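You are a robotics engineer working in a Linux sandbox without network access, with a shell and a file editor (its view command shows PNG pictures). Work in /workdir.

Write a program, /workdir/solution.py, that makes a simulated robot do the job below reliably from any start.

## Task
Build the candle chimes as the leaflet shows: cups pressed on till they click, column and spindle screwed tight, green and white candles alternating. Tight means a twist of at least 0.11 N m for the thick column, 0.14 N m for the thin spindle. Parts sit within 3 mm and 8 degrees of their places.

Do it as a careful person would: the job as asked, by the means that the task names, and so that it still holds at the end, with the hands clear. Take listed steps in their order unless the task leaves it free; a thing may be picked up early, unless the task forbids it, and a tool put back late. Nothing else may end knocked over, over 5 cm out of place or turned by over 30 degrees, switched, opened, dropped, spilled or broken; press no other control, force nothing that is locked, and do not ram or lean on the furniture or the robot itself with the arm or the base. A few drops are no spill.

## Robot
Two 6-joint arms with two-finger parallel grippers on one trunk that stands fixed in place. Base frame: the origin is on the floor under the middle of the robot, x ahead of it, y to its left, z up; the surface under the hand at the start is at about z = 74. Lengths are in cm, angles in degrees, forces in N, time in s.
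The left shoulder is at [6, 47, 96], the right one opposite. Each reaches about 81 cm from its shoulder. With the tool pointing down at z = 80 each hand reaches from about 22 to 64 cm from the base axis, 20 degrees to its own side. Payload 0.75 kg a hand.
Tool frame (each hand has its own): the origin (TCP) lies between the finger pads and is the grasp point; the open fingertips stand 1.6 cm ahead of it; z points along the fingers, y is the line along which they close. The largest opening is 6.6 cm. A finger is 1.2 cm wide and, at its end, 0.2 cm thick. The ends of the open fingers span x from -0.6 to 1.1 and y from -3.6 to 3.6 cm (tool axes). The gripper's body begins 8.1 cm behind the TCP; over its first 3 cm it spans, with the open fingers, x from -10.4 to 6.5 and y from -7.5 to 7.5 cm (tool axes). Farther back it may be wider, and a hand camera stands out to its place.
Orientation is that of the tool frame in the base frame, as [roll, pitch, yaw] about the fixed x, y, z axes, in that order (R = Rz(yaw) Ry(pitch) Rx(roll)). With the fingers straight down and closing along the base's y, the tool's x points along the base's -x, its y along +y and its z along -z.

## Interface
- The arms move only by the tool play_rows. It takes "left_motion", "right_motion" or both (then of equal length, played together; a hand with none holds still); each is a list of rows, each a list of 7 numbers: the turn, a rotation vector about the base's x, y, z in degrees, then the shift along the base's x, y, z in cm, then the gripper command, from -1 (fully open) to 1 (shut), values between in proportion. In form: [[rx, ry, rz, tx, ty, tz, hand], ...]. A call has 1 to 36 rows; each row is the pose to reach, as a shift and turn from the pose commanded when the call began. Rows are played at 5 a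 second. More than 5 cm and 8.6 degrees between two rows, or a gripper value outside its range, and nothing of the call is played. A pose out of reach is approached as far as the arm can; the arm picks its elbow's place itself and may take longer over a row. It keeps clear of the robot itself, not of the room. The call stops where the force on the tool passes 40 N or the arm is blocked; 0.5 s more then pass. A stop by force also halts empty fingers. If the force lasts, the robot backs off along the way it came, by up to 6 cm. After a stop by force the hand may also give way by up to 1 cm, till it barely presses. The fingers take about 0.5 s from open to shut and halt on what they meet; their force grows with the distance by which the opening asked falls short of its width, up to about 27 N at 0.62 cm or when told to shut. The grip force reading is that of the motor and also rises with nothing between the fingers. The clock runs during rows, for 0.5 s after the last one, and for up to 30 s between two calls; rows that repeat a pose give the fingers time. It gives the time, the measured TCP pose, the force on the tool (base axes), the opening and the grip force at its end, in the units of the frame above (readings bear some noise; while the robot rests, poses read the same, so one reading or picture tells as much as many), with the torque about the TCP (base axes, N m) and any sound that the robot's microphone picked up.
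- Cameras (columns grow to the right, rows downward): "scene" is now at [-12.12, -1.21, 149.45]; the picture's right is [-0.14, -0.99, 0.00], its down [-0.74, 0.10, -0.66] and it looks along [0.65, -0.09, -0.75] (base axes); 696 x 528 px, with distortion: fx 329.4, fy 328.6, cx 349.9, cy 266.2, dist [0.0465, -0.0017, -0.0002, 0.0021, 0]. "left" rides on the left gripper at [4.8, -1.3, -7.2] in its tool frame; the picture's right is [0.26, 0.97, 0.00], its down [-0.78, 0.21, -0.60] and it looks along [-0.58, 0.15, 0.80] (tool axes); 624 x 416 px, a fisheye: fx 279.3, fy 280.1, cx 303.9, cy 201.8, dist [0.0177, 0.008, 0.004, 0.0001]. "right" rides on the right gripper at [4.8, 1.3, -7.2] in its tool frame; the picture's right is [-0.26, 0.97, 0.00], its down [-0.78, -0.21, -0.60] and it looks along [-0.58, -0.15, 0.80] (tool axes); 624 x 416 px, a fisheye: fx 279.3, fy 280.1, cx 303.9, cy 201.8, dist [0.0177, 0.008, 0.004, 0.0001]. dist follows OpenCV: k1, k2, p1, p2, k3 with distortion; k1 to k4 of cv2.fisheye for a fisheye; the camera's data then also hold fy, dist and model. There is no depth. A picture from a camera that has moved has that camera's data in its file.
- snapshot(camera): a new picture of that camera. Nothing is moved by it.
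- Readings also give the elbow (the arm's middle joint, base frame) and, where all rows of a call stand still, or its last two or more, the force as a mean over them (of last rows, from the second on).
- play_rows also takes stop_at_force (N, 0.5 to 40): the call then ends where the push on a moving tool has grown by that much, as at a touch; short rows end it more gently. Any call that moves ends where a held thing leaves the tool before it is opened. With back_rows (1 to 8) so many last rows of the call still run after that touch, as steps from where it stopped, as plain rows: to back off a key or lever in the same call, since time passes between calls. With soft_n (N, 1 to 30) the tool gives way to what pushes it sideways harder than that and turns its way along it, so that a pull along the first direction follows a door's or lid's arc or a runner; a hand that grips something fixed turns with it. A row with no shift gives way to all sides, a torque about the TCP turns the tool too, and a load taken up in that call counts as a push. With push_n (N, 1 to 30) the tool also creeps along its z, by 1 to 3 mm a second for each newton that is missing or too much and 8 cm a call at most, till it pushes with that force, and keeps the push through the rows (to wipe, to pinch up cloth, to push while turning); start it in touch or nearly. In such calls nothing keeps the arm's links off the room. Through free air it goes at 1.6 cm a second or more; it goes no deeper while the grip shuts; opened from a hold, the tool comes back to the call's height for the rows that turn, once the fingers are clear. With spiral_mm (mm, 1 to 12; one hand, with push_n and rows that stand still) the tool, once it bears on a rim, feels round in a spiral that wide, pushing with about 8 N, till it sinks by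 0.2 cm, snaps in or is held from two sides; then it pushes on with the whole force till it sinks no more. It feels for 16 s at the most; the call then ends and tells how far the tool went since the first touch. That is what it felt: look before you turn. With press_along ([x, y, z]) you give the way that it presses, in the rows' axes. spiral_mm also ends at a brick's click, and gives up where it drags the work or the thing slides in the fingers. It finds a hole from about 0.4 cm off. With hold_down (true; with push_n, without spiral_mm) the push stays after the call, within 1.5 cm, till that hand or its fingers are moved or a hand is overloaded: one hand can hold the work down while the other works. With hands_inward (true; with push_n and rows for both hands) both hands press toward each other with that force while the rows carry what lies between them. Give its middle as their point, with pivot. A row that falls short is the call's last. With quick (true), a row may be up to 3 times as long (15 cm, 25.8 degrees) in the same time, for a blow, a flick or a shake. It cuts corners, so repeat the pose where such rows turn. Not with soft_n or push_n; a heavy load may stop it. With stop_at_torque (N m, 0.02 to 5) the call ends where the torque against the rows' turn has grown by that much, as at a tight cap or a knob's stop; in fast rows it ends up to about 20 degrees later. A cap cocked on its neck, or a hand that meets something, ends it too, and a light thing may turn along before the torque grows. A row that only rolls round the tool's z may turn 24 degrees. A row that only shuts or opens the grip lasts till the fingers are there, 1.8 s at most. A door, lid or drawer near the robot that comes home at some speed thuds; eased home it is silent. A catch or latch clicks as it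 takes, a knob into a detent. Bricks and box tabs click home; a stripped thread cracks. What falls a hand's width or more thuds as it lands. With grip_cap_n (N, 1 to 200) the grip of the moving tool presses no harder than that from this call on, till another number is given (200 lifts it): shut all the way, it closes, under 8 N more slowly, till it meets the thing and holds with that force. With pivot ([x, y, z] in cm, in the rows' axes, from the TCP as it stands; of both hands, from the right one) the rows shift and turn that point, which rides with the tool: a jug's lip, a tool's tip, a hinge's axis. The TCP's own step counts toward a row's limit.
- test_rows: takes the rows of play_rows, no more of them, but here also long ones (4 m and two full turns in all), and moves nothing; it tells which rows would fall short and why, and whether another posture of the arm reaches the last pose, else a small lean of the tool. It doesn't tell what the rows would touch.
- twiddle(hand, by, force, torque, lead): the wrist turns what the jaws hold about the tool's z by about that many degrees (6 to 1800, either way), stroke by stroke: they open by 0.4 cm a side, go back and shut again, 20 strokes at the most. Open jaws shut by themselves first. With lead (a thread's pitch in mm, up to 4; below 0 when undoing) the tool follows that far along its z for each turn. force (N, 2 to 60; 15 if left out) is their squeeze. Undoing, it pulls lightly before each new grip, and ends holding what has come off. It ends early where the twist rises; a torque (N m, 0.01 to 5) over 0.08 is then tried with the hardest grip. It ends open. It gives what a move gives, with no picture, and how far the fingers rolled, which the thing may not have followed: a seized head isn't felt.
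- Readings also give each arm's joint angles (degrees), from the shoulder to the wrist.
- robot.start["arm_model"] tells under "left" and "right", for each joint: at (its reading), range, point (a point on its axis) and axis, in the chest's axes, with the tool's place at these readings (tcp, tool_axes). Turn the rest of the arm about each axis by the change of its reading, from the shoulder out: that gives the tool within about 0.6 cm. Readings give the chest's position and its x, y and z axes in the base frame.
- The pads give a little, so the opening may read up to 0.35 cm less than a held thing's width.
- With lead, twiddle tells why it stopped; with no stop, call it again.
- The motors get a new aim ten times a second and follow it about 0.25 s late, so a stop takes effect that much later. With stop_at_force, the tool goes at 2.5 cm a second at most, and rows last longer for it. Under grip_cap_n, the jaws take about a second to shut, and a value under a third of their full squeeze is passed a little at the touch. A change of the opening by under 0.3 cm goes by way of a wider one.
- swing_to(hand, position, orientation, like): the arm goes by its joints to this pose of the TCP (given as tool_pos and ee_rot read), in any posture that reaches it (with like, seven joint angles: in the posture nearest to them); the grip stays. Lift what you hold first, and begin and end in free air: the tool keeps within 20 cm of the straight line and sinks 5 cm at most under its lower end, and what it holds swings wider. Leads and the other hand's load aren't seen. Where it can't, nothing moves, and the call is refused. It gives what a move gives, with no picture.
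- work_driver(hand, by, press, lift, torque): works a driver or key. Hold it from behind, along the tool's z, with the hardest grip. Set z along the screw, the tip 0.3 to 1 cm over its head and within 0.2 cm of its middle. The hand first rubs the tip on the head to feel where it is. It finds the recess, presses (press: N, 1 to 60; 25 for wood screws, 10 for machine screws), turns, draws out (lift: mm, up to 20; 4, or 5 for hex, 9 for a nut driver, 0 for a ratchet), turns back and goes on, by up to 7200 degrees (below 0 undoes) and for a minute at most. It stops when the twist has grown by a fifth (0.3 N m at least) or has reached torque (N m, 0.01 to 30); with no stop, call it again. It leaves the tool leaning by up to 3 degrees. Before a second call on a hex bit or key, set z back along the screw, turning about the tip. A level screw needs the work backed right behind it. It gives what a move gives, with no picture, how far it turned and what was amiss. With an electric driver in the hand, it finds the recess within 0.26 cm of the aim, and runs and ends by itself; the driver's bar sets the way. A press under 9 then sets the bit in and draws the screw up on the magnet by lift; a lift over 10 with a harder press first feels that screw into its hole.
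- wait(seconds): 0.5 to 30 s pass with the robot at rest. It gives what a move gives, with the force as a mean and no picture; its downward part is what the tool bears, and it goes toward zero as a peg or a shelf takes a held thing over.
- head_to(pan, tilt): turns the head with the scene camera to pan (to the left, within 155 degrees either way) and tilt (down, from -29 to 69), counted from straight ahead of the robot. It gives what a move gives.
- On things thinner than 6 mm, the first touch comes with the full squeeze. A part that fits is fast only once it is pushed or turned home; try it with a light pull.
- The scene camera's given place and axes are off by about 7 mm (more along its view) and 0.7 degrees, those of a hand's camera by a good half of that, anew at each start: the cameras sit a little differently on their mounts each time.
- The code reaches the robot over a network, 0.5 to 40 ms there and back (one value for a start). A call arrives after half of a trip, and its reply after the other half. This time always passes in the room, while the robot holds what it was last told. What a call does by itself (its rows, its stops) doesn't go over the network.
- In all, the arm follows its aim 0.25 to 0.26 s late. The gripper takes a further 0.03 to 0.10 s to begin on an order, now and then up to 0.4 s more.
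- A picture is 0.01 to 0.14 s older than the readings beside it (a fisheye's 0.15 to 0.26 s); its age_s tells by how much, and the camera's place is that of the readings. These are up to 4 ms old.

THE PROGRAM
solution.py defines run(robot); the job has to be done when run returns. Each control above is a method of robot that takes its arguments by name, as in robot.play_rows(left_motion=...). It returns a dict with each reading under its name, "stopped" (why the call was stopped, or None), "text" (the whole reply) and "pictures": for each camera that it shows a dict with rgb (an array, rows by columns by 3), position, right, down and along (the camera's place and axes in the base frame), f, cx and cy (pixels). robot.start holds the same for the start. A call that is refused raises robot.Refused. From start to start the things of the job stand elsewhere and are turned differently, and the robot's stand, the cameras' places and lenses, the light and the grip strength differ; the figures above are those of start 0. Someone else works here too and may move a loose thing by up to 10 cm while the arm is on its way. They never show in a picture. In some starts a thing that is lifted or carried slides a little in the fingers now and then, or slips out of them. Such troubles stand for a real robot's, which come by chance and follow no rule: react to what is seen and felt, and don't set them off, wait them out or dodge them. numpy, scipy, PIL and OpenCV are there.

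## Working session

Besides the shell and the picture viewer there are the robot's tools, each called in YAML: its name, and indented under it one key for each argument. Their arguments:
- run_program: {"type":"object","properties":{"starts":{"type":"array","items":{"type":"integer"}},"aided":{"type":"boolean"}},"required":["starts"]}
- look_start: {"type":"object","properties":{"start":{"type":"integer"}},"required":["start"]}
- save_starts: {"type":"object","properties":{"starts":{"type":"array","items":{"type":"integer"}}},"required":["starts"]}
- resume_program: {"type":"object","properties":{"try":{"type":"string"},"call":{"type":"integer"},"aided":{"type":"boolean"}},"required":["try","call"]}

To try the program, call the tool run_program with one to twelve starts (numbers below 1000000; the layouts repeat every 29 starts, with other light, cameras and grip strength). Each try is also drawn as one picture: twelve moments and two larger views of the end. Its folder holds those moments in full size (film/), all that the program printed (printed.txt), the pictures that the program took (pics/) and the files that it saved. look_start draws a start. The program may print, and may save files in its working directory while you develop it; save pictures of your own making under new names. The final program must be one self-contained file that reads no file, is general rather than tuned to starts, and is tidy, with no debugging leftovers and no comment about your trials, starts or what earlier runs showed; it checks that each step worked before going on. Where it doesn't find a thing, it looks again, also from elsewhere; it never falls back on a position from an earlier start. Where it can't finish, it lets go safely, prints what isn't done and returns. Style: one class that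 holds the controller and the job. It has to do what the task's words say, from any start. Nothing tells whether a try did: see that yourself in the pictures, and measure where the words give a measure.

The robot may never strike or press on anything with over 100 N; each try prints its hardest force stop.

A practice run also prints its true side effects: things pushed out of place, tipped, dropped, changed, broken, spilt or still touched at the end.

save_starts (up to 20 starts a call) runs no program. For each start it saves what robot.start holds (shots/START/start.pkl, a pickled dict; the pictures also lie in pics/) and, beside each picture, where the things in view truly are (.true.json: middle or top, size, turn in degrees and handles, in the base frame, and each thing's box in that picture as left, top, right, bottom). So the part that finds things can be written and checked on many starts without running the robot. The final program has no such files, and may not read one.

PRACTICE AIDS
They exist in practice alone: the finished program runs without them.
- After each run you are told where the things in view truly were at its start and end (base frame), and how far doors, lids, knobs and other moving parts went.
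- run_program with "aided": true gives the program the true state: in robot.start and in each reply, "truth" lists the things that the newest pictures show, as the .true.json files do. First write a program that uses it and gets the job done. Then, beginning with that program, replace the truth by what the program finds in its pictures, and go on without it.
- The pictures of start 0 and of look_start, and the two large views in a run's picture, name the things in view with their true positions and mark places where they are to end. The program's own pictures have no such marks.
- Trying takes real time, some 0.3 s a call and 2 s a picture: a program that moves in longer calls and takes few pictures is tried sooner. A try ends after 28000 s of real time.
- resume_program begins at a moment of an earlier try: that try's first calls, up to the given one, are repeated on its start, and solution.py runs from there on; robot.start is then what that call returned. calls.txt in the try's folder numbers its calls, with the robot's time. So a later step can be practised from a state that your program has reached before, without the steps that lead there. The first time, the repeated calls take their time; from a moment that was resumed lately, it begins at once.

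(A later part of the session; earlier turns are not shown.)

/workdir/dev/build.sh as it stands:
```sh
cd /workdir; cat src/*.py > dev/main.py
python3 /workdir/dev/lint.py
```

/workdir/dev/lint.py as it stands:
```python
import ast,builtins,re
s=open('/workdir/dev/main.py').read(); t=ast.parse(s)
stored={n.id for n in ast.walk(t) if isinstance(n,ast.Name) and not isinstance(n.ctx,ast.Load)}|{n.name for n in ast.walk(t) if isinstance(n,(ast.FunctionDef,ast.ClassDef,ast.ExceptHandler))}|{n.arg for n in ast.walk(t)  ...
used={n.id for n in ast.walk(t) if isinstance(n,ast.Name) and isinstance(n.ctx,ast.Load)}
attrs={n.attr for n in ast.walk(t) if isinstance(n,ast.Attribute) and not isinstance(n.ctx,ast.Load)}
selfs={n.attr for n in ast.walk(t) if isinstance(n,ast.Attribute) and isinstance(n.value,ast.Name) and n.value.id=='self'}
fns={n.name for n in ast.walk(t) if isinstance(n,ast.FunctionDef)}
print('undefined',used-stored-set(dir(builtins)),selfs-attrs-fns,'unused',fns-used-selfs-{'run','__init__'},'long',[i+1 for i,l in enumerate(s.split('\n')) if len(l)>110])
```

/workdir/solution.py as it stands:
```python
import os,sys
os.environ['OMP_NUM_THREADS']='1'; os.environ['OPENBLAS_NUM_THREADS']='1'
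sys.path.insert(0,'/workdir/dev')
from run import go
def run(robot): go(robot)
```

run_program:
  starts: [240,241,242,243,244,245,246,247,248,249,250,251]
  aided: true

```text
start 240: the program ran to its end; ended at 1080 s after 629 calls; force stops 0; side effects: none; picture: runs/065_start240/film.png
truly, at the start (base frame, cm): chimes foot middle [43.6, -18.9, 75.1], turned -2.0 degrees; green chime candle middle [52.6, 20.0, 77.6], turned -62.0 degrees; white chime candle middle [55.0, 15.6, 77.6], turned -62.0 degrees; green chime candle middle [57.4, 11.2, 77.6], turned -62.0 degrees; white chime candle middle [59.7, 6.8, 77.6], turned -62.0 degrees; bell bar middle [35.1, -53.8, 74.9], turned -140.0 degrees; bell middle [36.7, -34.9, 75.3], turned 87.0 degrees; bell middle [29.2, -25.0, 75.3], turned 96.0 degrees; fan wheel middle [62.6, -57.7, 75.7], turned -95.0 degrees; clover striker middle [61.8, -34.9, 79.0], turned -117.0 degrees; clover striker middle [59.0, -40.3, 79.0], turned -117.0 degrees; candle cup middle [56.4, -16.0, 75.4], turned 78.0 degrees; candle cup middle [37.5, 22.4, 75.4], turned 77.0 degrees; candle cup middle [56.4, -24.1, 75.4], turned -139.0 degrees; candle cup middle [31.6, -5.5, 75.4], turned -59.0 degrees; thick column middle [39.2, -2.2, 77.8], turned 63.0 degrees
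truly, at the end (base frame, cm): chimes foot middle [34.7, 2.9, 75.1], turned -5.0 degrees; green chime candle middle [31.4, 7.0, 79.2], turned 69.0 degrees; white chime candle middle [30.7, -0.5, 79.2], turned -6.0 degrees; green chime candle middle [38.1, -1.2, 79.2], turned -169.0 degrees; white chime candle middle [38.8, 6.2, 79.2], turned 152.0 degrees; bell bar middle [34.6, 2.8, 82.5], turned 87.0 degrees; bell middle [34.4, -1.7, 83.6], turned 131.0 degrees; bell middle [34.9, 7.3, 83.6], turned 107.0 degrees; fan wheel middle [34.7, 2.9, 90.3], turned -5.0 degrees; clover striker middle [41.5, 2.2, 87.8], turned -95.0 degrees; clover striker middle [27.9, 3.5, 87.8], turned -96.0 degrees; candle cup middle [38.1, -1.2, 76.2], turned 103.0 degrees; candle cup middle [30.7, -0.5, 76.2], turned 60.0 degrees; candle cup middle [38.8, 6.2, 76.2], turned -111.0 degrees; candle cup middle [31.4, 6.9, 76.2], turned -133.0 degrees; thick column middle [34.7, 2.9, 79.2], turned 114.0 degrees
603 striker 1 has not gone onto its seat.
629 The chimes are built.
626:striker 629:clear_hands [0.26, 0.29] cpu 148

start 241: the program ran to its end; ended at 1014 s after 580 calls; force stops 0; side effects: none; picture: runs/065_start241/film.png
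truly, at the start (base frame, cm): chimes foot middle [46.4, -7.4, 75.1], turned 83.0 degrees; green chime candle middle [60.2, 29.9, 77.6], turned -122.0 degrees; white chime candle middle [57.6, 25.7, 77.6], turned -122.0 degrees; green chime candle middle [54.9, 21.4, 77.6], turned -122.0 degrees; white chime candle middle [52.3, 17.1, 77.6], turned -122.0 degrees; bell bar middle [66.4, -40.6, 74.9], turned 63.0 degrees; bell middle [59.5, -11.4, 75.3], turned 73.0 degrees; bell middle [33.4, -31.1, 75.3], turned 7.0 degrees; fan wheel middle [47.7, -44.7, 75.7], turned -123.0 degrees; clover striker middle [57.2, -20.4, 79.0], turned -99.0 degrees; clover striker middle [56.2, -26.4, 79.0], turned -99.0 degrees; candle cup middle [41.0, 35.4, 75.4], turned -4.0 degrees; candle cup middle [52.0, 6.1, 75.4], turned -31.0 degrees; candle cup middle [33.9, -4.0, 75.4], turned 159.0 degrees; candle cup middle [53.2, 39.5, 75.4], turned 25.0 degrees; thick column middle [42.9, 15.1, 77.8], turned -98.0 degrees
truly, at the end (base frame, cm): chimes foot middle [39.1, 5.8, 75.1], turned 81.0 degrees; green chime candle middle [35.9, 9.9, 79.2], turned -40.0 degrees; white chime candle middle [43.3, 8.8, 79.2], turned 51.0 degrees; green chime candle middle [42.2, 1.5, 79.2], turned -159.0 degrees; white chime candle middle [34.8, 2.6, 79.2], turned -39.0 degrees; bell bar middle [39.1, 5.8, 82.5], turned 85.0 degrees; bell middle [38.7, 1.4, 83.6], turned 98.0 degrees; bell middle [39.6, 10.3, 83.6], turned -118.0 degrees; fan wheel middle [39.0, 5.8, 90.3], turned -11.0 degrees; clover striker middle [45.8, 4.4, 87.8], turned -100.0 degrees; clover striker middle [32.3, 7.1, 87.8], turned -102.0 degrees; candle cup middle [43.3, 8.9, 76.2], turned -39.0 degrees; candle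 cup middle [42.2, 1.5, 76.2], turned -33.0 degrees; candle cup middle [34.8, 2.7, 76.2], turned 149.0 degrees; candle cup middle [36.0, 10.0, 76.2], turned -30.0 degrees; thick column middle [39.1, 5.8, 79.2], turned 110.0 degrees
580 The chimes are built.
577:striker 580:clear_hands [0.3, 0.45] cpu 146

start 242: the program ran to its end; ended at 903 s after 536 calls; force stops 0; side effects: none; picture: runs/065_start242/film.png
truly, at the start (base frame, cm): chimes foot middle [45.7, -8.5, 75.1], turned -146.0 degrees; green chime candle middle [56.0, 23.6, 77.6], turned -106.0 degrees; white chime candle middle [54.6, 18.8, 77.6], turned -106.0 degrees; green chime candle middle [53.2, 14.0, 77.6], turned -106.0 degrees; white chime candle middle [51.8, 9.2, 77.6], turned -106.0 degrees; bell bar middle [27.1, -33.1, 74.9], turned -167.0 degrees; bell middle [30.3, -16.2, 75.3], turned -97.0 degrees; bell middle [27.7, -24.4, 75.3], turned -1.0 degrees; fan wheel middle [27.4, -48.9, 75.7], turned -127.0 degrees; clover striker middle [50.3, -25.0, 79.0], turned -116.0 degrees; clover striker middle [47.6, -30.5, 79.0], turned -116.0 degrees; candle cup middle [28.6, 27.6, 75.4], turned -17.0 degrees; candle cup middle [23.6, -4.9, 75.4], turned -180.0 degrees; candle cup middle [64.5, 29.4, 75.4], turned -36.0 degrees; candle cup middle [27.8, 11.0, 75.4], turned -140.0 degrees; thick column middle [45.7, 6.1, 77.8], turned -19.0 degrees
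truly, at the end (base frame, cm): chimes foot middle [30.8, 1.7, 75.1], turned -146.0 degrees; green chime candle middle [25.6, 2.7, 79.2], turned 34.0 degrees; white chime candle middle [31.9, 6.8, 79.2], turned 64.0 degrees; green chime candle middle [36.0, 0.7, 79.2], turned 108.0 degrees; white chime candle middle [29.8, -3.5, 79.2], turned -87.0 degrees; bell bar middle [30.9, 1.6, 82.5], turned 126.0 degrees; bell middle [28.1, 5.2, 83.6], turned 61.0 degrees; bell middle [33.6, -2.0, 83.6], turned 156.0 degrees; fan wheel middle [30.8, 1.7, 90.3], turned -146.0 degrees; clover striker middle [25.0, -2.2, 87.8], turned -57.0 degrees; clover striker middle [36.5, 5.5, 87.8], turned 125.0 degrees; candle cup middle [25.7, 2.7, 76.2], turned -47.0 degrees; candle cup middle [29.8, -3.4, 76.2], turned -170.0 degrees; candle cup middle [31.9, 6.8, 76.2], turned -78.0 degrees; candle cup middle [36.0, 0.7, 76.2], turned -167.0 degrees; thick column middle [30.8, 1.7, 79.2], turned 119.0 degrees
45 cup 4 is not where it was.
536 The chimes are built.
533:striker 536:clear_hands [0.35, 0.29] cpu 140

start 243: the program ran to its end; ended at 1099 s after 613 calls; force stops 0; side effects: none; picture: runs/065_start243/film.png
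truly, at the start (base frame, cm): chimes foot middle [45.1, -4.8, 75.1], turned -81.0 degrees; green chime candle middle [44.0, 36.3, 77.6], turned -73.0 degrees; white chime candle middle [45.4, 31.5, 77.6], turned -73.0 degrees; green chime candle middle [46.9, 26.7, 77.6], turned -73.0 degrees; white chime candle middle [48.3, 22.0, 77.6], turned -73.0 degrees; bell bar middle [22.1, -34.7, 74.9], turned 86.0 degrees; bell middle [30.8, 0.2, 75.3], turned -106.0 degrees; bell middle [27.8, -6.5, 75.3], turned 176.0 degrees; fan wheel middle [50.0, -43.9, 75.7], turned 14.0 degrees; clover striker middle [48.3, -21.0, 79.0], turned -84.0 degrees; clover striker middle [48.9, -27.1, 79.0], turned -84.0 degrees; candle cup middle [30.9, 7.8, 75.4], turned -69.0 degrees; candle cup middle [38.5, 8.4, 75.4], turned 150.0 degrees; candle cup middle [60.2, 11.5, 75.4], turned 171.0 degrees; candle cup middle [30.1, 27.6, 75.4], turned -78.0 degrees; thick column middle [33.0, 15.5, 77.8], turned -146.0 degrees
truly, at the end (base frame, cm): chimes foot middle [30.9, 0.1, 75.1], turned -85.0 degrees; green chime candle middle [26.9, 3.4, 79.2], turned 94.0 degrees; white chime candle middle [34.3, 4.1, 79.2], turned 4.0 degrees; green chime candle middle [35.0, -3.3, 79.2], turned 154.0 degrees; white chime candle middle [27.5, -3.9, 79.2], turned -175.0 degrees; bell bar middle [31.0, 0.2, 82.5], turned -82.0 degrees; bell middle [31.6, -4.3, 83.6], turned 69.0 degrees; bell middle [30.3, 4.6, 83.6], turned -176.0 degrees; fan wheel middle [30.9, 0.1, 90.3], turned 6.0 degrees; clover striker middle [24.1, -0.6, 87.8], turned -85.0 degrees; clover striker middle [37.8, 0.9, 87.8], turned -85.0 degrees; candle cup middle [27.6, -3.9, 76.2], turned -95.0 degrees; candle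 cup middle [34.9, -3.2, 76.2], turned 161.0 degrees; candle cup middle [34.3, 4.1, 76.2], turned 147.0 degrees; candle cup middle [26.9, 3.5, 76.2], turned -78.0 degrees; thick column middle [30.9, 0.1, 79.2], turned -9.0 degrees
103 cup 1 is not where it was.
613 The chimes are built.
610:striker 613:clear_hands [0.32, 0.35] cpu 185

start 244: the program ran to its end; ended at 1013 s after 567 calls; force stops 0; side effects: none; picture: runs/065_start244/film.png
truly, at the start (base frame, cm): chimes foot middle [49.3, -10.8, 75.1], turned -78.0 degrees; green chime candle middle [57.7, 17.6, 77.6], turned -66.0 degrees; white chime candle middle [59.7, 13.0, 77.6], turned -66.0 degrees; green chime candle middle [61.7, 8.5, 77.6], turned -66.0 degrees; white chime candle middle [63.7, 3.9, 77.6], turned -66.0 degrees; bell bar middle [34.3, -23.8, 74.9], turned 172.0 degrees; bell middle [44.4, -34.9, 75.3], turned -52.0 degrees; bell middle [30.6, -31.7, 75.3], turned 153.0 degrees; fan wheel middle [50.3, -48.6, 75.7], turned -102.0 degrees; clover striker middle [61.3, -27.2, 79.0], turned -128.0 degrees; clover striker middle [57.5, -32.0, 79.0], turned -128.0 degrees; candle cup middle [29.7, -13.4, 75.4], turned -126.0 degrees; candle cup middle [49.2, 4.7, 75.4], turned -3.0 degrees; candle cup middle [44.7, 21.9, 75.4], turned 32.0 degrees; candle cup middle [60.9, 28.2, 75.4], turned -5.0 degrees; thick column middle [39.4, 11.0, 77.8], turned 132.0 degrees
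truly, at the end (base frame, cm): chimes foot middle [32.5, 2.7, 75.1], turned -85.0 degrees; green chime candle middle [28.4, 6.0, 79.2], turned 5.0 degrees; white chime candle middle [29.1, -1.3, 79.2], turned -40.0 degrees; green chime candle middle [36.6, -0.6, 79.2], turned -159.0 degrees; white chime candle middle [35.9, 6.7, 79.2], turned -175.0 degrees; bell bar middle [32.4, 2.6, 82.5], turned -84.0 degrees; bell middle [32.9, -1.8, 83.6], turned -12.0 degrees; bell middle [31.9, 7.1, 83.6], turned 144.0 degrees; fan wheel middle [32.5, 2.7, 90.3], turned 5.0 degrees; clover striker middle [39.5, 3.3, 87.8], turned -85.0 degrees; clover striker middle [25.7, 2.1, 87.8], turned -83.0 degrees; candle cup middle [29.1, -1.3, 76.2], turned -121.0 degrees; candle cup middle [36.5, -0.6, 76.2], turned -31.0 degrees; candle cup middle [28.4, 6.0, 76.2], turned -8.0 degrees; candle cup middle [35.8, 6.7, 76.2], turned -30.0 degrees; thick column middle [32.5, 2.7, 79.2], turned -140.0 degrees
201 bar 1 has shifted.
368 bell 1 has left the fingers.
567 The chimes are built.
564:striker 567:clear_hands [0.24, 0.32] cpu 169

start 245: the program ran to its end; ended at 1011 s after 563 calls; force stops 0; side effects: none; picture: runs/065_start245/film.png
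truly, at the start (base frame, cm): chimes foot middle [54.2, -5.2, 75.1], turned 17.0 degrees; green chime candle middle [56.9, 31.2, 77.6], turned -93.0 degrees; white chime candle middle [56.6, 26.2, 77.6], turned -93.0 degrees; green chime candle middle [56.4, 21.2, 77.6], turned -93.0 degrees; white chime candle middle [56.2, 16.2, 77.6], turned -93.0 degrees; bell bar middle [31.0, -6.6, 74.9], turned -100.0 degrees; bell middle [58.2, -18.8, 75.3], turned 3.0 degrees; bell middle [37.4, -33.0, 75.3], turned 18.0 degrees; fan wheel middle [42.8, -49.3, 75.7], turned -102.0 degrees; clover striker middle [55.6, -29.3, 79.0], turned -102.0 degrees; clover striker middle [54.3, -35.2, 79.0], turned -102.0 degrees; candle cup middle [37.3, -11.2, 75.4], turned 127.0 degrees; candle cup middle [43.8, 13.0, 75.4], turned -81.0 degrees; candle cup middle [37.2, 27.7, 75.4], turned 138.0 degrees; candle cup middle [40.6, -4.6, 75.4], turned 91.0 degrees; thick column middle [38.4, 19.7, 77.8], turned 125.0 degrees
truly, at the end (base frame, cm): chimes foot middle [33.4, 1.4, 75.1], turned 13.0 degrees; green chime candle middle [28.9, 4.1, 79.2], turned 27.0 degrees; white chime candle middle [36.2, 5.8, 79.2], turned 43.0 degrees; green chime candle middle [37.9, -1.3, 79.2], turned 103.0 degrees; white chime candle middle [30.6, -3.1, 79.2], turned -63.0 degrees; bell bar middle [33.3, 1.5, 82.5], turned 106.0 degrees; bell middle [32.1, 5.8, 83.6], turned 49.0 degrees; bell middle [34.6, -2.8, 83.6], turned 78.0 degrees; fan wheel middle [33.4, 1.4, 90.3], turned 9.0 degrees; clover striker middle [40.2, 2.6, 87.8], turned -80.0 degrees; clover striker middle [26.7, 0.4, 87.8], turned -80.0 degrees; candle cup middle [30.6, -3.0, 76.2], turned 140.0 degrees; candle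 cup middle [37.9, -1.4, 76.2], turned -64.0 degrees; candle cup middle [29.0, 4.2, 76.2], turned 109.0 degrees; candle cup middle [36.2, 5.8, 76.2], turned -102.0 degrees; thick column middle [33.4, 1.4, 79.2], turned -65.0 degrees
563 The chimes are built.
560:striker 563:clear_hands [0.27, 0.31] cpu 138

start 246: the program ran to its end; ended at 1110 s after 607 calls; force stops 0; side effects: none; picture: runs/065_start246/film.png
truly, at the start (base frame, cm): chimes foot middle [45.1, -2.2, 75.1], turned -164.0 degrees; green chime candle middle [60.0, 34.4, 77.6], turned -105.0 degrees; white chime candle middle [58.7, 29.6, 77.6], turned -105.0 degrees; green chime candle middle [57.4, 24.8, 77.6], turned -105.0 degrees; white chime candle middle [56.1, 19.9, 77.6], turned -105.0 degrees; bell bar middle [33.3, -26.3, 75.6], turned -154.0 degrees; bell middle [30.7, -18.5, 75.3], turned -116.0 degrees; bell middle [30.4, -7.4, 75.3], turned -126.0 degrees; fan wheel middle [63.7, -39.7, 75.7], turned -96.0 degrees; clover striker middle [54.5, -20.5, 79.0], turned -80.0 degrees; clover striker middle [55.5, -26.5, 79.0], turned -80.0 degrees; candle cup middle [37.4, 15.9, 75.4], turned 175.0 degrees; candle cup middle [58.8, -1.8, 75.4], turned -74.0 degrees; candle cup middle [40.3, 28.3, 75.4], turned 67.0 degrees; candle cup middle [30.1, 33.5, 75.4], turned -73.0 degrees; thick column middle [49.3, 33.2, 77.8], turned -109.0 degrees
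truly, at the end (base frame, cm): chimes foot middle [34.5, 0.8, 75.1], turned -179.0 degrees; green chime candle middle [30.7, 4.5, 79.2], turned -15.0 degrees; white chime candle middle [38.2, 4.6, 79.2], turned 46.0 degrees; green chime candle middle [38.2, -2.8, 79.2], turned 136.0 degrees; white chime candle middle [30.8, -2.9, 79.2], turned -89.0 degrees; bell bar middle [34.5, 0.8, 82.5], turned 94.0 degrees; bell middle [34.8, -3.7, 83.6], turned -157.0 degrees; bell middle [34.3, 5.2, 83.6], turned 29.0 degrees; fan wheel middle [34.4, 0.8, 90.3], turned 0.0 degrees; clover striker middle [41.3, 0.7, 87.8], turned -90.0 degrees; clover striker middle [27.5, 0.8, 87.8], turned -90.0 degrees; candle cup middle [30.8, -2.9, 76.2], turned 144.0 degrees; candle cup middle [38.2, -2.8, 76.2], turned -160.0 degrees; candle cup middle [30.7, 4.5, 76.2], turned 5.0 degrees; candle cup middle [38.1, 4.6, 76.2], turned -103.0 degrees; thick column middle [34.5, 0.8, 79.2], turned -8.0 degrees
97 cup 3 has left the fingers.
112 cup 3 has shifted.
139 cup 1 has left the fingers.
607 The chimes are built.
604:striker 607:clear_hands [0.32, 0.33] cpu 209

start 247: the program ran to its end; ended at 1020 s after 600 calls; force stops 0; side effects: none; picture: runs/065_start247/film.png
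truly, at the start (base frame, cm): chimes foot middle [50.7, -1.3, 75.1], turned -18.0 degrees; green chime candle middle [53.3, 29.9, 77.6], turned -80.0 degrees; white chime candle middle [54.2, 25.0, 77.6], turned -80.0 degrees; green chime candle middle [55.1, 20.1, 77.6], turned -80.0 degrees; white chime candle middle [56.0, 15.2, 77.6], turned -80.0 degrees; bell bar middle [45.5, -43.8, 74.9], turned -113.0 degrees; bell middle [30.4, -21.4, 75.3], turned 152.0 degrees; bell middle [55.8, -37.5, 75.3], turned -14.0 degrees; fan wheel middle [32.4, -43.5, 75.7], turned 177.0 degrees; clover striker middle [46.4, -17.1, 79.0], turned -73.0 degrees; clover striker middle [48.1, -22.9, 79.0], turned -73.0 degrees; candle cup middle [30.0, -27.8, 75.4], turned -110.0 degrees; candle cup middle [37.3, 17.5, 75.4], turned 177.0 degrees; candle cup middle [31.0, -2.8, 75.4], turned 177.0 degrees; candle cup middle [33.8, 25.5, 75.4], turned 62.0 degrees; thick column middle [37.2, 7.6, 77.8], turned -29.0 degrees
truly, at the end (base frame, cm): chimes foot middle [30.1, 0.6, 75.1], turned -20.0 degrees; green chime candle middle [34.9, 2.8, 79.2], turned 111.0 degrees; white chime candle middle [27.9, 5.4, 79.2], turned -139.0 degrees; green chime candle middle [25.3, -1.5, 79.2], turned -20.0 degrees; white chime candle middle [32.3, -4.2, 79.2], turned -51.0 degrees; bell bar middle [30.1, 0.6, 82.5], turned -17.0 degrees; bell middle [34.5, -0.7, 83.6], turned -143.0 degrees; bell middle [25.8, 2.0, 83.6], turned -168.0 degrees; fan wheel middle [30.1, 0.6, 90.3], turned -109.0 degrees; clover striker middle [27.8, -6.0, 87.8], turned -19.0 degrees; clover striker middle [32.3, 7.1, 87.8], turned -20.0 degrees; candle cup middle [27.9, 5.4, 76.2], turned -72.0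 degrees; candle cup middle [25.4, -1.6, 76.2], turned 48.0 degrees; candle cup middle [32.3, -4.1, 76.2], turned -104.0 degrees; candle cup middle [34.9, 2.8, 76.2], turned 49.0 degrees; thick column middle [30.1, 0.6, 79.2], turned -162.0 degrees
600 The chimes are built.
597:striker 600:clear_hands [0.25, 0.29] cpu 156

start 248: the program ran to its end; ended at 1075 s after 590 calls; force stops 0; side effects: none; picture: runs/065_start248/film.png
truly, at the start (base frame, cm): chimes foot middle [37.7, -7.5, 75.1], turned 170.0 degrees; green chime candle middle [62.7, 21.3, 77.6], turned -91.0 degrees; white chime candle middle [62.6, 16.3, 77.6], turned -91.0 degrees; green chime candle middle [62.5, 11.3, 77.6], turned -91.0 degrees; white chime candle middle [62.4, 6.3, 77.6], turned -91.0 degrees; bell bar middle [24.3, -23.1, 74.9], turned -104.0 degrees; bell middle [62.3, -6.9, 75.3], turned 38.0 degrees; bell middle [33.9, -31.8, 75.3], turned -130.0 degrees; fan wheel middle [54.8, -52.1, 75.7], turned 128.0 degrees; clover striker middle [49.7, -29.2, 79.0], turned -58.0 degrees; clover striker middle [52.9, -34.4, 79.0], turned -58.0 degrees; candle cup middle [33.9, 7.6, 75.4], turned -13.0 degrees; candle cup middle [34.7, 19.0, 75.4], turned 56.0 degrees; candle cup middle [48.1, 25.8, 75.4], turned -26.0 degrees; candle cup middle [47.7, 11.9, 75.4], turned -54.0 degrees; thick column middle [42.9, 34.3, 77.8], turned -114.0 degrees
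truly, at the end (base frame, cm): chimes foot middle [32.0, 0.4, 75.1], turned 165.0 degrees; green chime candle middle [29.4, 4.8, 79.2], turned -61.0 degrees; white chime candle middle [36.5, 3.1, 79.2], turned 119.0 degrees; green chime candle middle [34.7, -4.1, 79.2], turned 150.0 degrees; white chime candle middle [27.5, -2.3, 79.2], turned -106.0 degrees; bell bar middle [32.1, 0.4, 82.5], turned 78.0 degrees; bell middle [33.1, 4.8, 83.6], turned 71.0 degrees; bell middle [31.1, -3.9, 83.6], turned -99.0 degrees; fan wheel middle [32.0, 0.4, 90.3], turned 165.0 degrees; clover striker middle [38.6, -1.4, 87.8], turned 76.0 degrees; clover striker middle [25.4, 2.2, 87.8], turned 76.0 degrees; candle cup middle [29.4, 4.9, 76.2], turned 3.0 degrees; candle cup middle [27.5, -2.2, 76.2], turned 25.0 degrees; candle cup middle [36.5, 3.0, 76.2], turned -55.0 degrees; candle cup middle [34.6, -4.2, 76.2], turned -84.0 degrees; thick column middle [32.0, 0.4, 79.2], turned -114.0 degrees
590 The chimes are built.
587:striker 590:clear_hands [0.26, 0.4] cpu 184

start 249: the program ran to its end; ended at 1039 s after 580 calls; force stops 0; side effects: none; picture: runs/065_start249/film.png
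truly, at the start (base frame, cm): chimes foot middle [43.4, -4.6, 75.1], turned -98.0 degrees; green chime candle middle [48.5, 33.8, 77.6], turned -112.0 degrees; white chime candle middle [46.7, 29.1, 77.6], turned -112.0 degrees; green chime candle middle [44.8, 24.5, 77.6], turned -112.0 degrees; white chime candle middle [43.0, 19.8, 77.6], turned -112.0 degrees; bell bar middle [31.1, -35.9, 74.9], turned 103.0 degrees; bell middle [45.9, -31.4, 75.3], turned -83.0 degrees; bell middle [58.1, -6.6, 75.3], turned -127.0 degrees; fan wheel middle [45.9, -51.0, 75.7], turned 174.0 degrees; clover striker middle [51.4, -18.7, 79.0], turned -75.0 degrees; clover striker middle [52.9, -24.6, 79.0], turned -75.0 degrees; candle cup middle [26.6, -9.9, 75.4], turned 107.0 degrees; candle cup middle [57.1, 0.3, 75.4], turned -152.0 degrees; candle cup middle [24.7, 17.8, 75.4], turned 126.0 degrees; candle cup middle [33.6, 11.7, 75.4], turned 38.0 degrees; thick column middle [54.5, 35.1, 77.8], turned -167.0 degrees
truly, at the end (base frame, cm): chimes foot middle [30.9, 1.2, 75.1], turned -106.0 degrees; green chime candle middle [28.3, 5.8, 79.2], turned 44.0 degrees; white chime candle middle [35.5, 3.8, 79.2], turned 44.0 degrees; green chime candle middle [33.5, -3.3, 79.2], turned 24.0 degrees; white chime candle middle [26.4, -1.3, 79.2], turned 14.0 degrees; bell bar middle [30.9, 1.3, 82.5], turned 79.0 degrees; bell middle [31.8, 5.7, 83.6], turned -80.0 degrees; bell middle [30.1, -3.1, 83.6], turned -130.0 degrees; fan wheel middle [30.9, 1.2, 90.3], turned -16.0 degrees; clover striker middle [24.2, 3.1, 87.8], turned -108.0 degrees; clover striker middle [37.6, -0.7, 87.8], turned -104.0 degrees; candle cup middle [33.5, -3.3, 76.2], turned 91.0 degrees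; candle cup middle [28.4, 5.8, 76.2], turned 39.0 degrees; candle cup middle [35.5, 3.8, 76.2], turned 125.0 degrees; candle cup middle [26.3, -1.3, 76.2], turned -10.0 degrees; thick column middle [30.9, 1.2, 79.2], turned 72.0 degrees
72 cup 1 has left the fingers.
360 bell 2 has not gone onto its seat.
580 The chimes are built.
577:striker 580:clear_hands [0.32, 0.28] cpu 162

start 250: the program ran to its end; ended at 1033 s after 598 calls; force stops 0; side effects: none; picture: runs/065_start250/film.png
truly, at the start (base frame, cm): chimes foot middle [33.2, -5.0, 75.1], turned -56.0 degrees; green chime candle middle [41.4, 27.7, 77.6], turned -112.0 degrees; white chime candle middle [39.5, 23.0, 77.6], turned -112.0 degrees; green chime candle middle [37.6, 18.4, 77.6], turned -112.0 degrees; white chime candle middle [35.8, 13.8, 77.6], turned -112.0 degrees; bell bar middle [35.3, -34.7, 76.0], turned 148.0 degrees; bell middle [26.1, -31.4, 75.3], turned -82.0 degrees; bell middle [23.3, -46.2, 75.3], turned -164.0 degrees; fan wheel middle [42.5, -55.1, 75.7], turned 84.0 degrees; clover striker middle [49.0, -16.8, 79.0], turned -84.0 degrees; clover striker middle [49.6, -22.8, 79.0], turned -84.0 degrees; candle cup middle [52.5, 26.7, 75.4], turned -18.0 degrees; candle cup middle [50.8, 39.7, 75.4], turned 127.0 degrees; candle cup middle [29.4, 11.6, 75.4], turned 151.0 degrees; candle cup middle [21.3, 12.1, 75.4], turned 22.0 degrees; thick column middle [56.4, 17.0, 77.8], turned -156.0 degrees
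truly, at the end (base frame, cm): chimes foot middle [29.9, -0.3, 75.1], turned -57.0 degrees; green chime candle middle [35.0, -1.4, 79.2], turned 3.0 degrees; white chime candle middle [28.8, -5.4, 79.2], turned 63.0 degrees; green chime candle middle [24.8, 0.7, 79.2], turned 127.0 degrees; white chime candle middle [31.1, 4.7, 79.2], turned 18.0 degrees; bell bar middle [29.9, -0.4, 82.5], turned 125.0 degrees; bell middle [32.6, -4.1, 83.6], turned -107.0 degrees; bell middle [27.3, 3.3, 83.6], turned 5.0 degrees; fan wheel middle [30.0, -0.3, 90.3], turned -149.0 degrees; clover striker middle [35.8, 3.2, 87.8], turned -58.0 degrees; clover striker middle [24.0, -3.9, 87.8], turned -58.0 degrees; candle cup middle [35.1, -1.4, 76.2], turned 29.0 degrees; candle cup middle [28.8, -5.4, 76.2], turned 84.0 degrees; candle cup middle [31.1, 4.8, 76.2], turned 158.0 degrees; candle cup middle [24.8, 0.8, 76.2], turned 10.0 degrees; thick column middle [29.9, -0.3, 79.2], turned -134.0 degrees
142 column 1 has left the fingers.
561 striker 1 has not gone onto its seat.
573 striker 1 has not gone onto its seat.
598 The chimes are built.
595:striker 598:clear_hands [0.33, 0.39] cpu 165

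start 251: the program ran to its end; ended at 1107 s after 654 calls; force stops 0; side effects: none; picture: runs/065_start251/film.png
truly, at the start (base frame, cm): chimes foot middle [57.3, -4.1, 75.1], turned -87.0 degrees; green chime candle middle [67.8, 27.2, 77.6], turned -119.0 degrees; white chime candle middle [65.4, 22.8, 77.6], turned -119.0 degrees; green chime candle middle [63.0, 18.4, 77.6], turned -119.0 degrees; white chime candle middle [60.6, 14.0, 77.6], turned -119.0 degrees; bell bar middle [45.3, -44.6, 74.9], turned 33.0 degrees; bell middle [36.4, -31.7, 75.3], turned 128.0 degrees; bell middle [37.4, -20.6, 75.3], turned 93.0 degrees; fan wheel middle [59.4, -46.7, 75.7], turned 94.0 degrees; clover striker middle [59.7, -23.5, 79.0], turned -66.0 degrees; clover striker middle [62.1, -29.1, 79.0], turned -66.0 degrees; candle cup middle [62.9, 36.8, 75.4], turned 166.0 degrees; candle cup middle [35.9, 17.6, 75.4], turned 116.0 degrees; candle cup middle [44.0, 4.5, 75.4], turned 179.0 degrees; candle cup middle [52.0, 13.1, 75.4], turned -35.0 degrees; thick column middle [51.0, 20.8, 77.8], turned 166.0 degrees
truly, at the end (base frame, cm): chimes foot middle [38.6, 5.1, 75.1], turned -88.0 degrees; green chime candle middle [34.8, 8.6, 79.2], turned -73.0 degrees; white chime candle middle [42.3, 8.9, 79.2], turned 77.0 degrees; green chime candle middle [42.5, 1.5, 79.2], turned 122.0 degrees; white chime candle middle [35.0, 1.3, 79.2], turned -103.0 degrees; bell bar middle [38.6, 5.1, 82.5], turned 94.0 degrees; bell middle [38.3, 9.6, 83.6], turned 13.0 degrees; bell middle [38.9, 0.7, 83.6], turned 81.0 degrees; fan wheel middle [38.6, 5.1, 90.3], turned -178.0 degrees; clover striker middle [45.4, 5.4, 87.8], turned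 -88.0 degrees; clover striker middle [31.8, 4.8, 87.8], turned 93.0 degrees; candle cup middle [42.2, 8.9, 76.2], turned 121.0 degrees; candle cup middle [35.0, 1.3, 76.2], turned 101.0 degrees; candle cup middle [34.8, 8.7, 76.2], turned 162.0 degrees; candle cup middle [42.4, 1.5, 76.2], turned -65.0 degrees; thick column middle [38.6, 5.1, 79.2], turned -62.0 degrees
171 column 1 has not gone onto its seat.
442 bell 1 has not gone onto its seat.
654 The chimes are built.
651:striker 654:clear_hands [0.24, 0.35] cpu 153
```

```bash
cd /workdir; sh dev/build.sh; cp dev/main.py solution.py; cmp solution.py dev/final_064.py && echo same; grep -nE "open\(|imread|imwrite|pickle|truth|np\.load|np\.save|^import|^from|print\(|TODO|debug" solution.py | cut -c1-140
```

```text
undefined set() set() unused {'work'} long []
same
7:import itertools
8:from types import SimpleNamespace
10:import cv2
11:import numpy as np
2177:                print(f"Trying again: {mishap}.")
2244:                print(f"Cannot go on: {trouble}.")
2247:        print(f"Not done: {', '.join(undone)}." if undone else "The chimes are built.")
```

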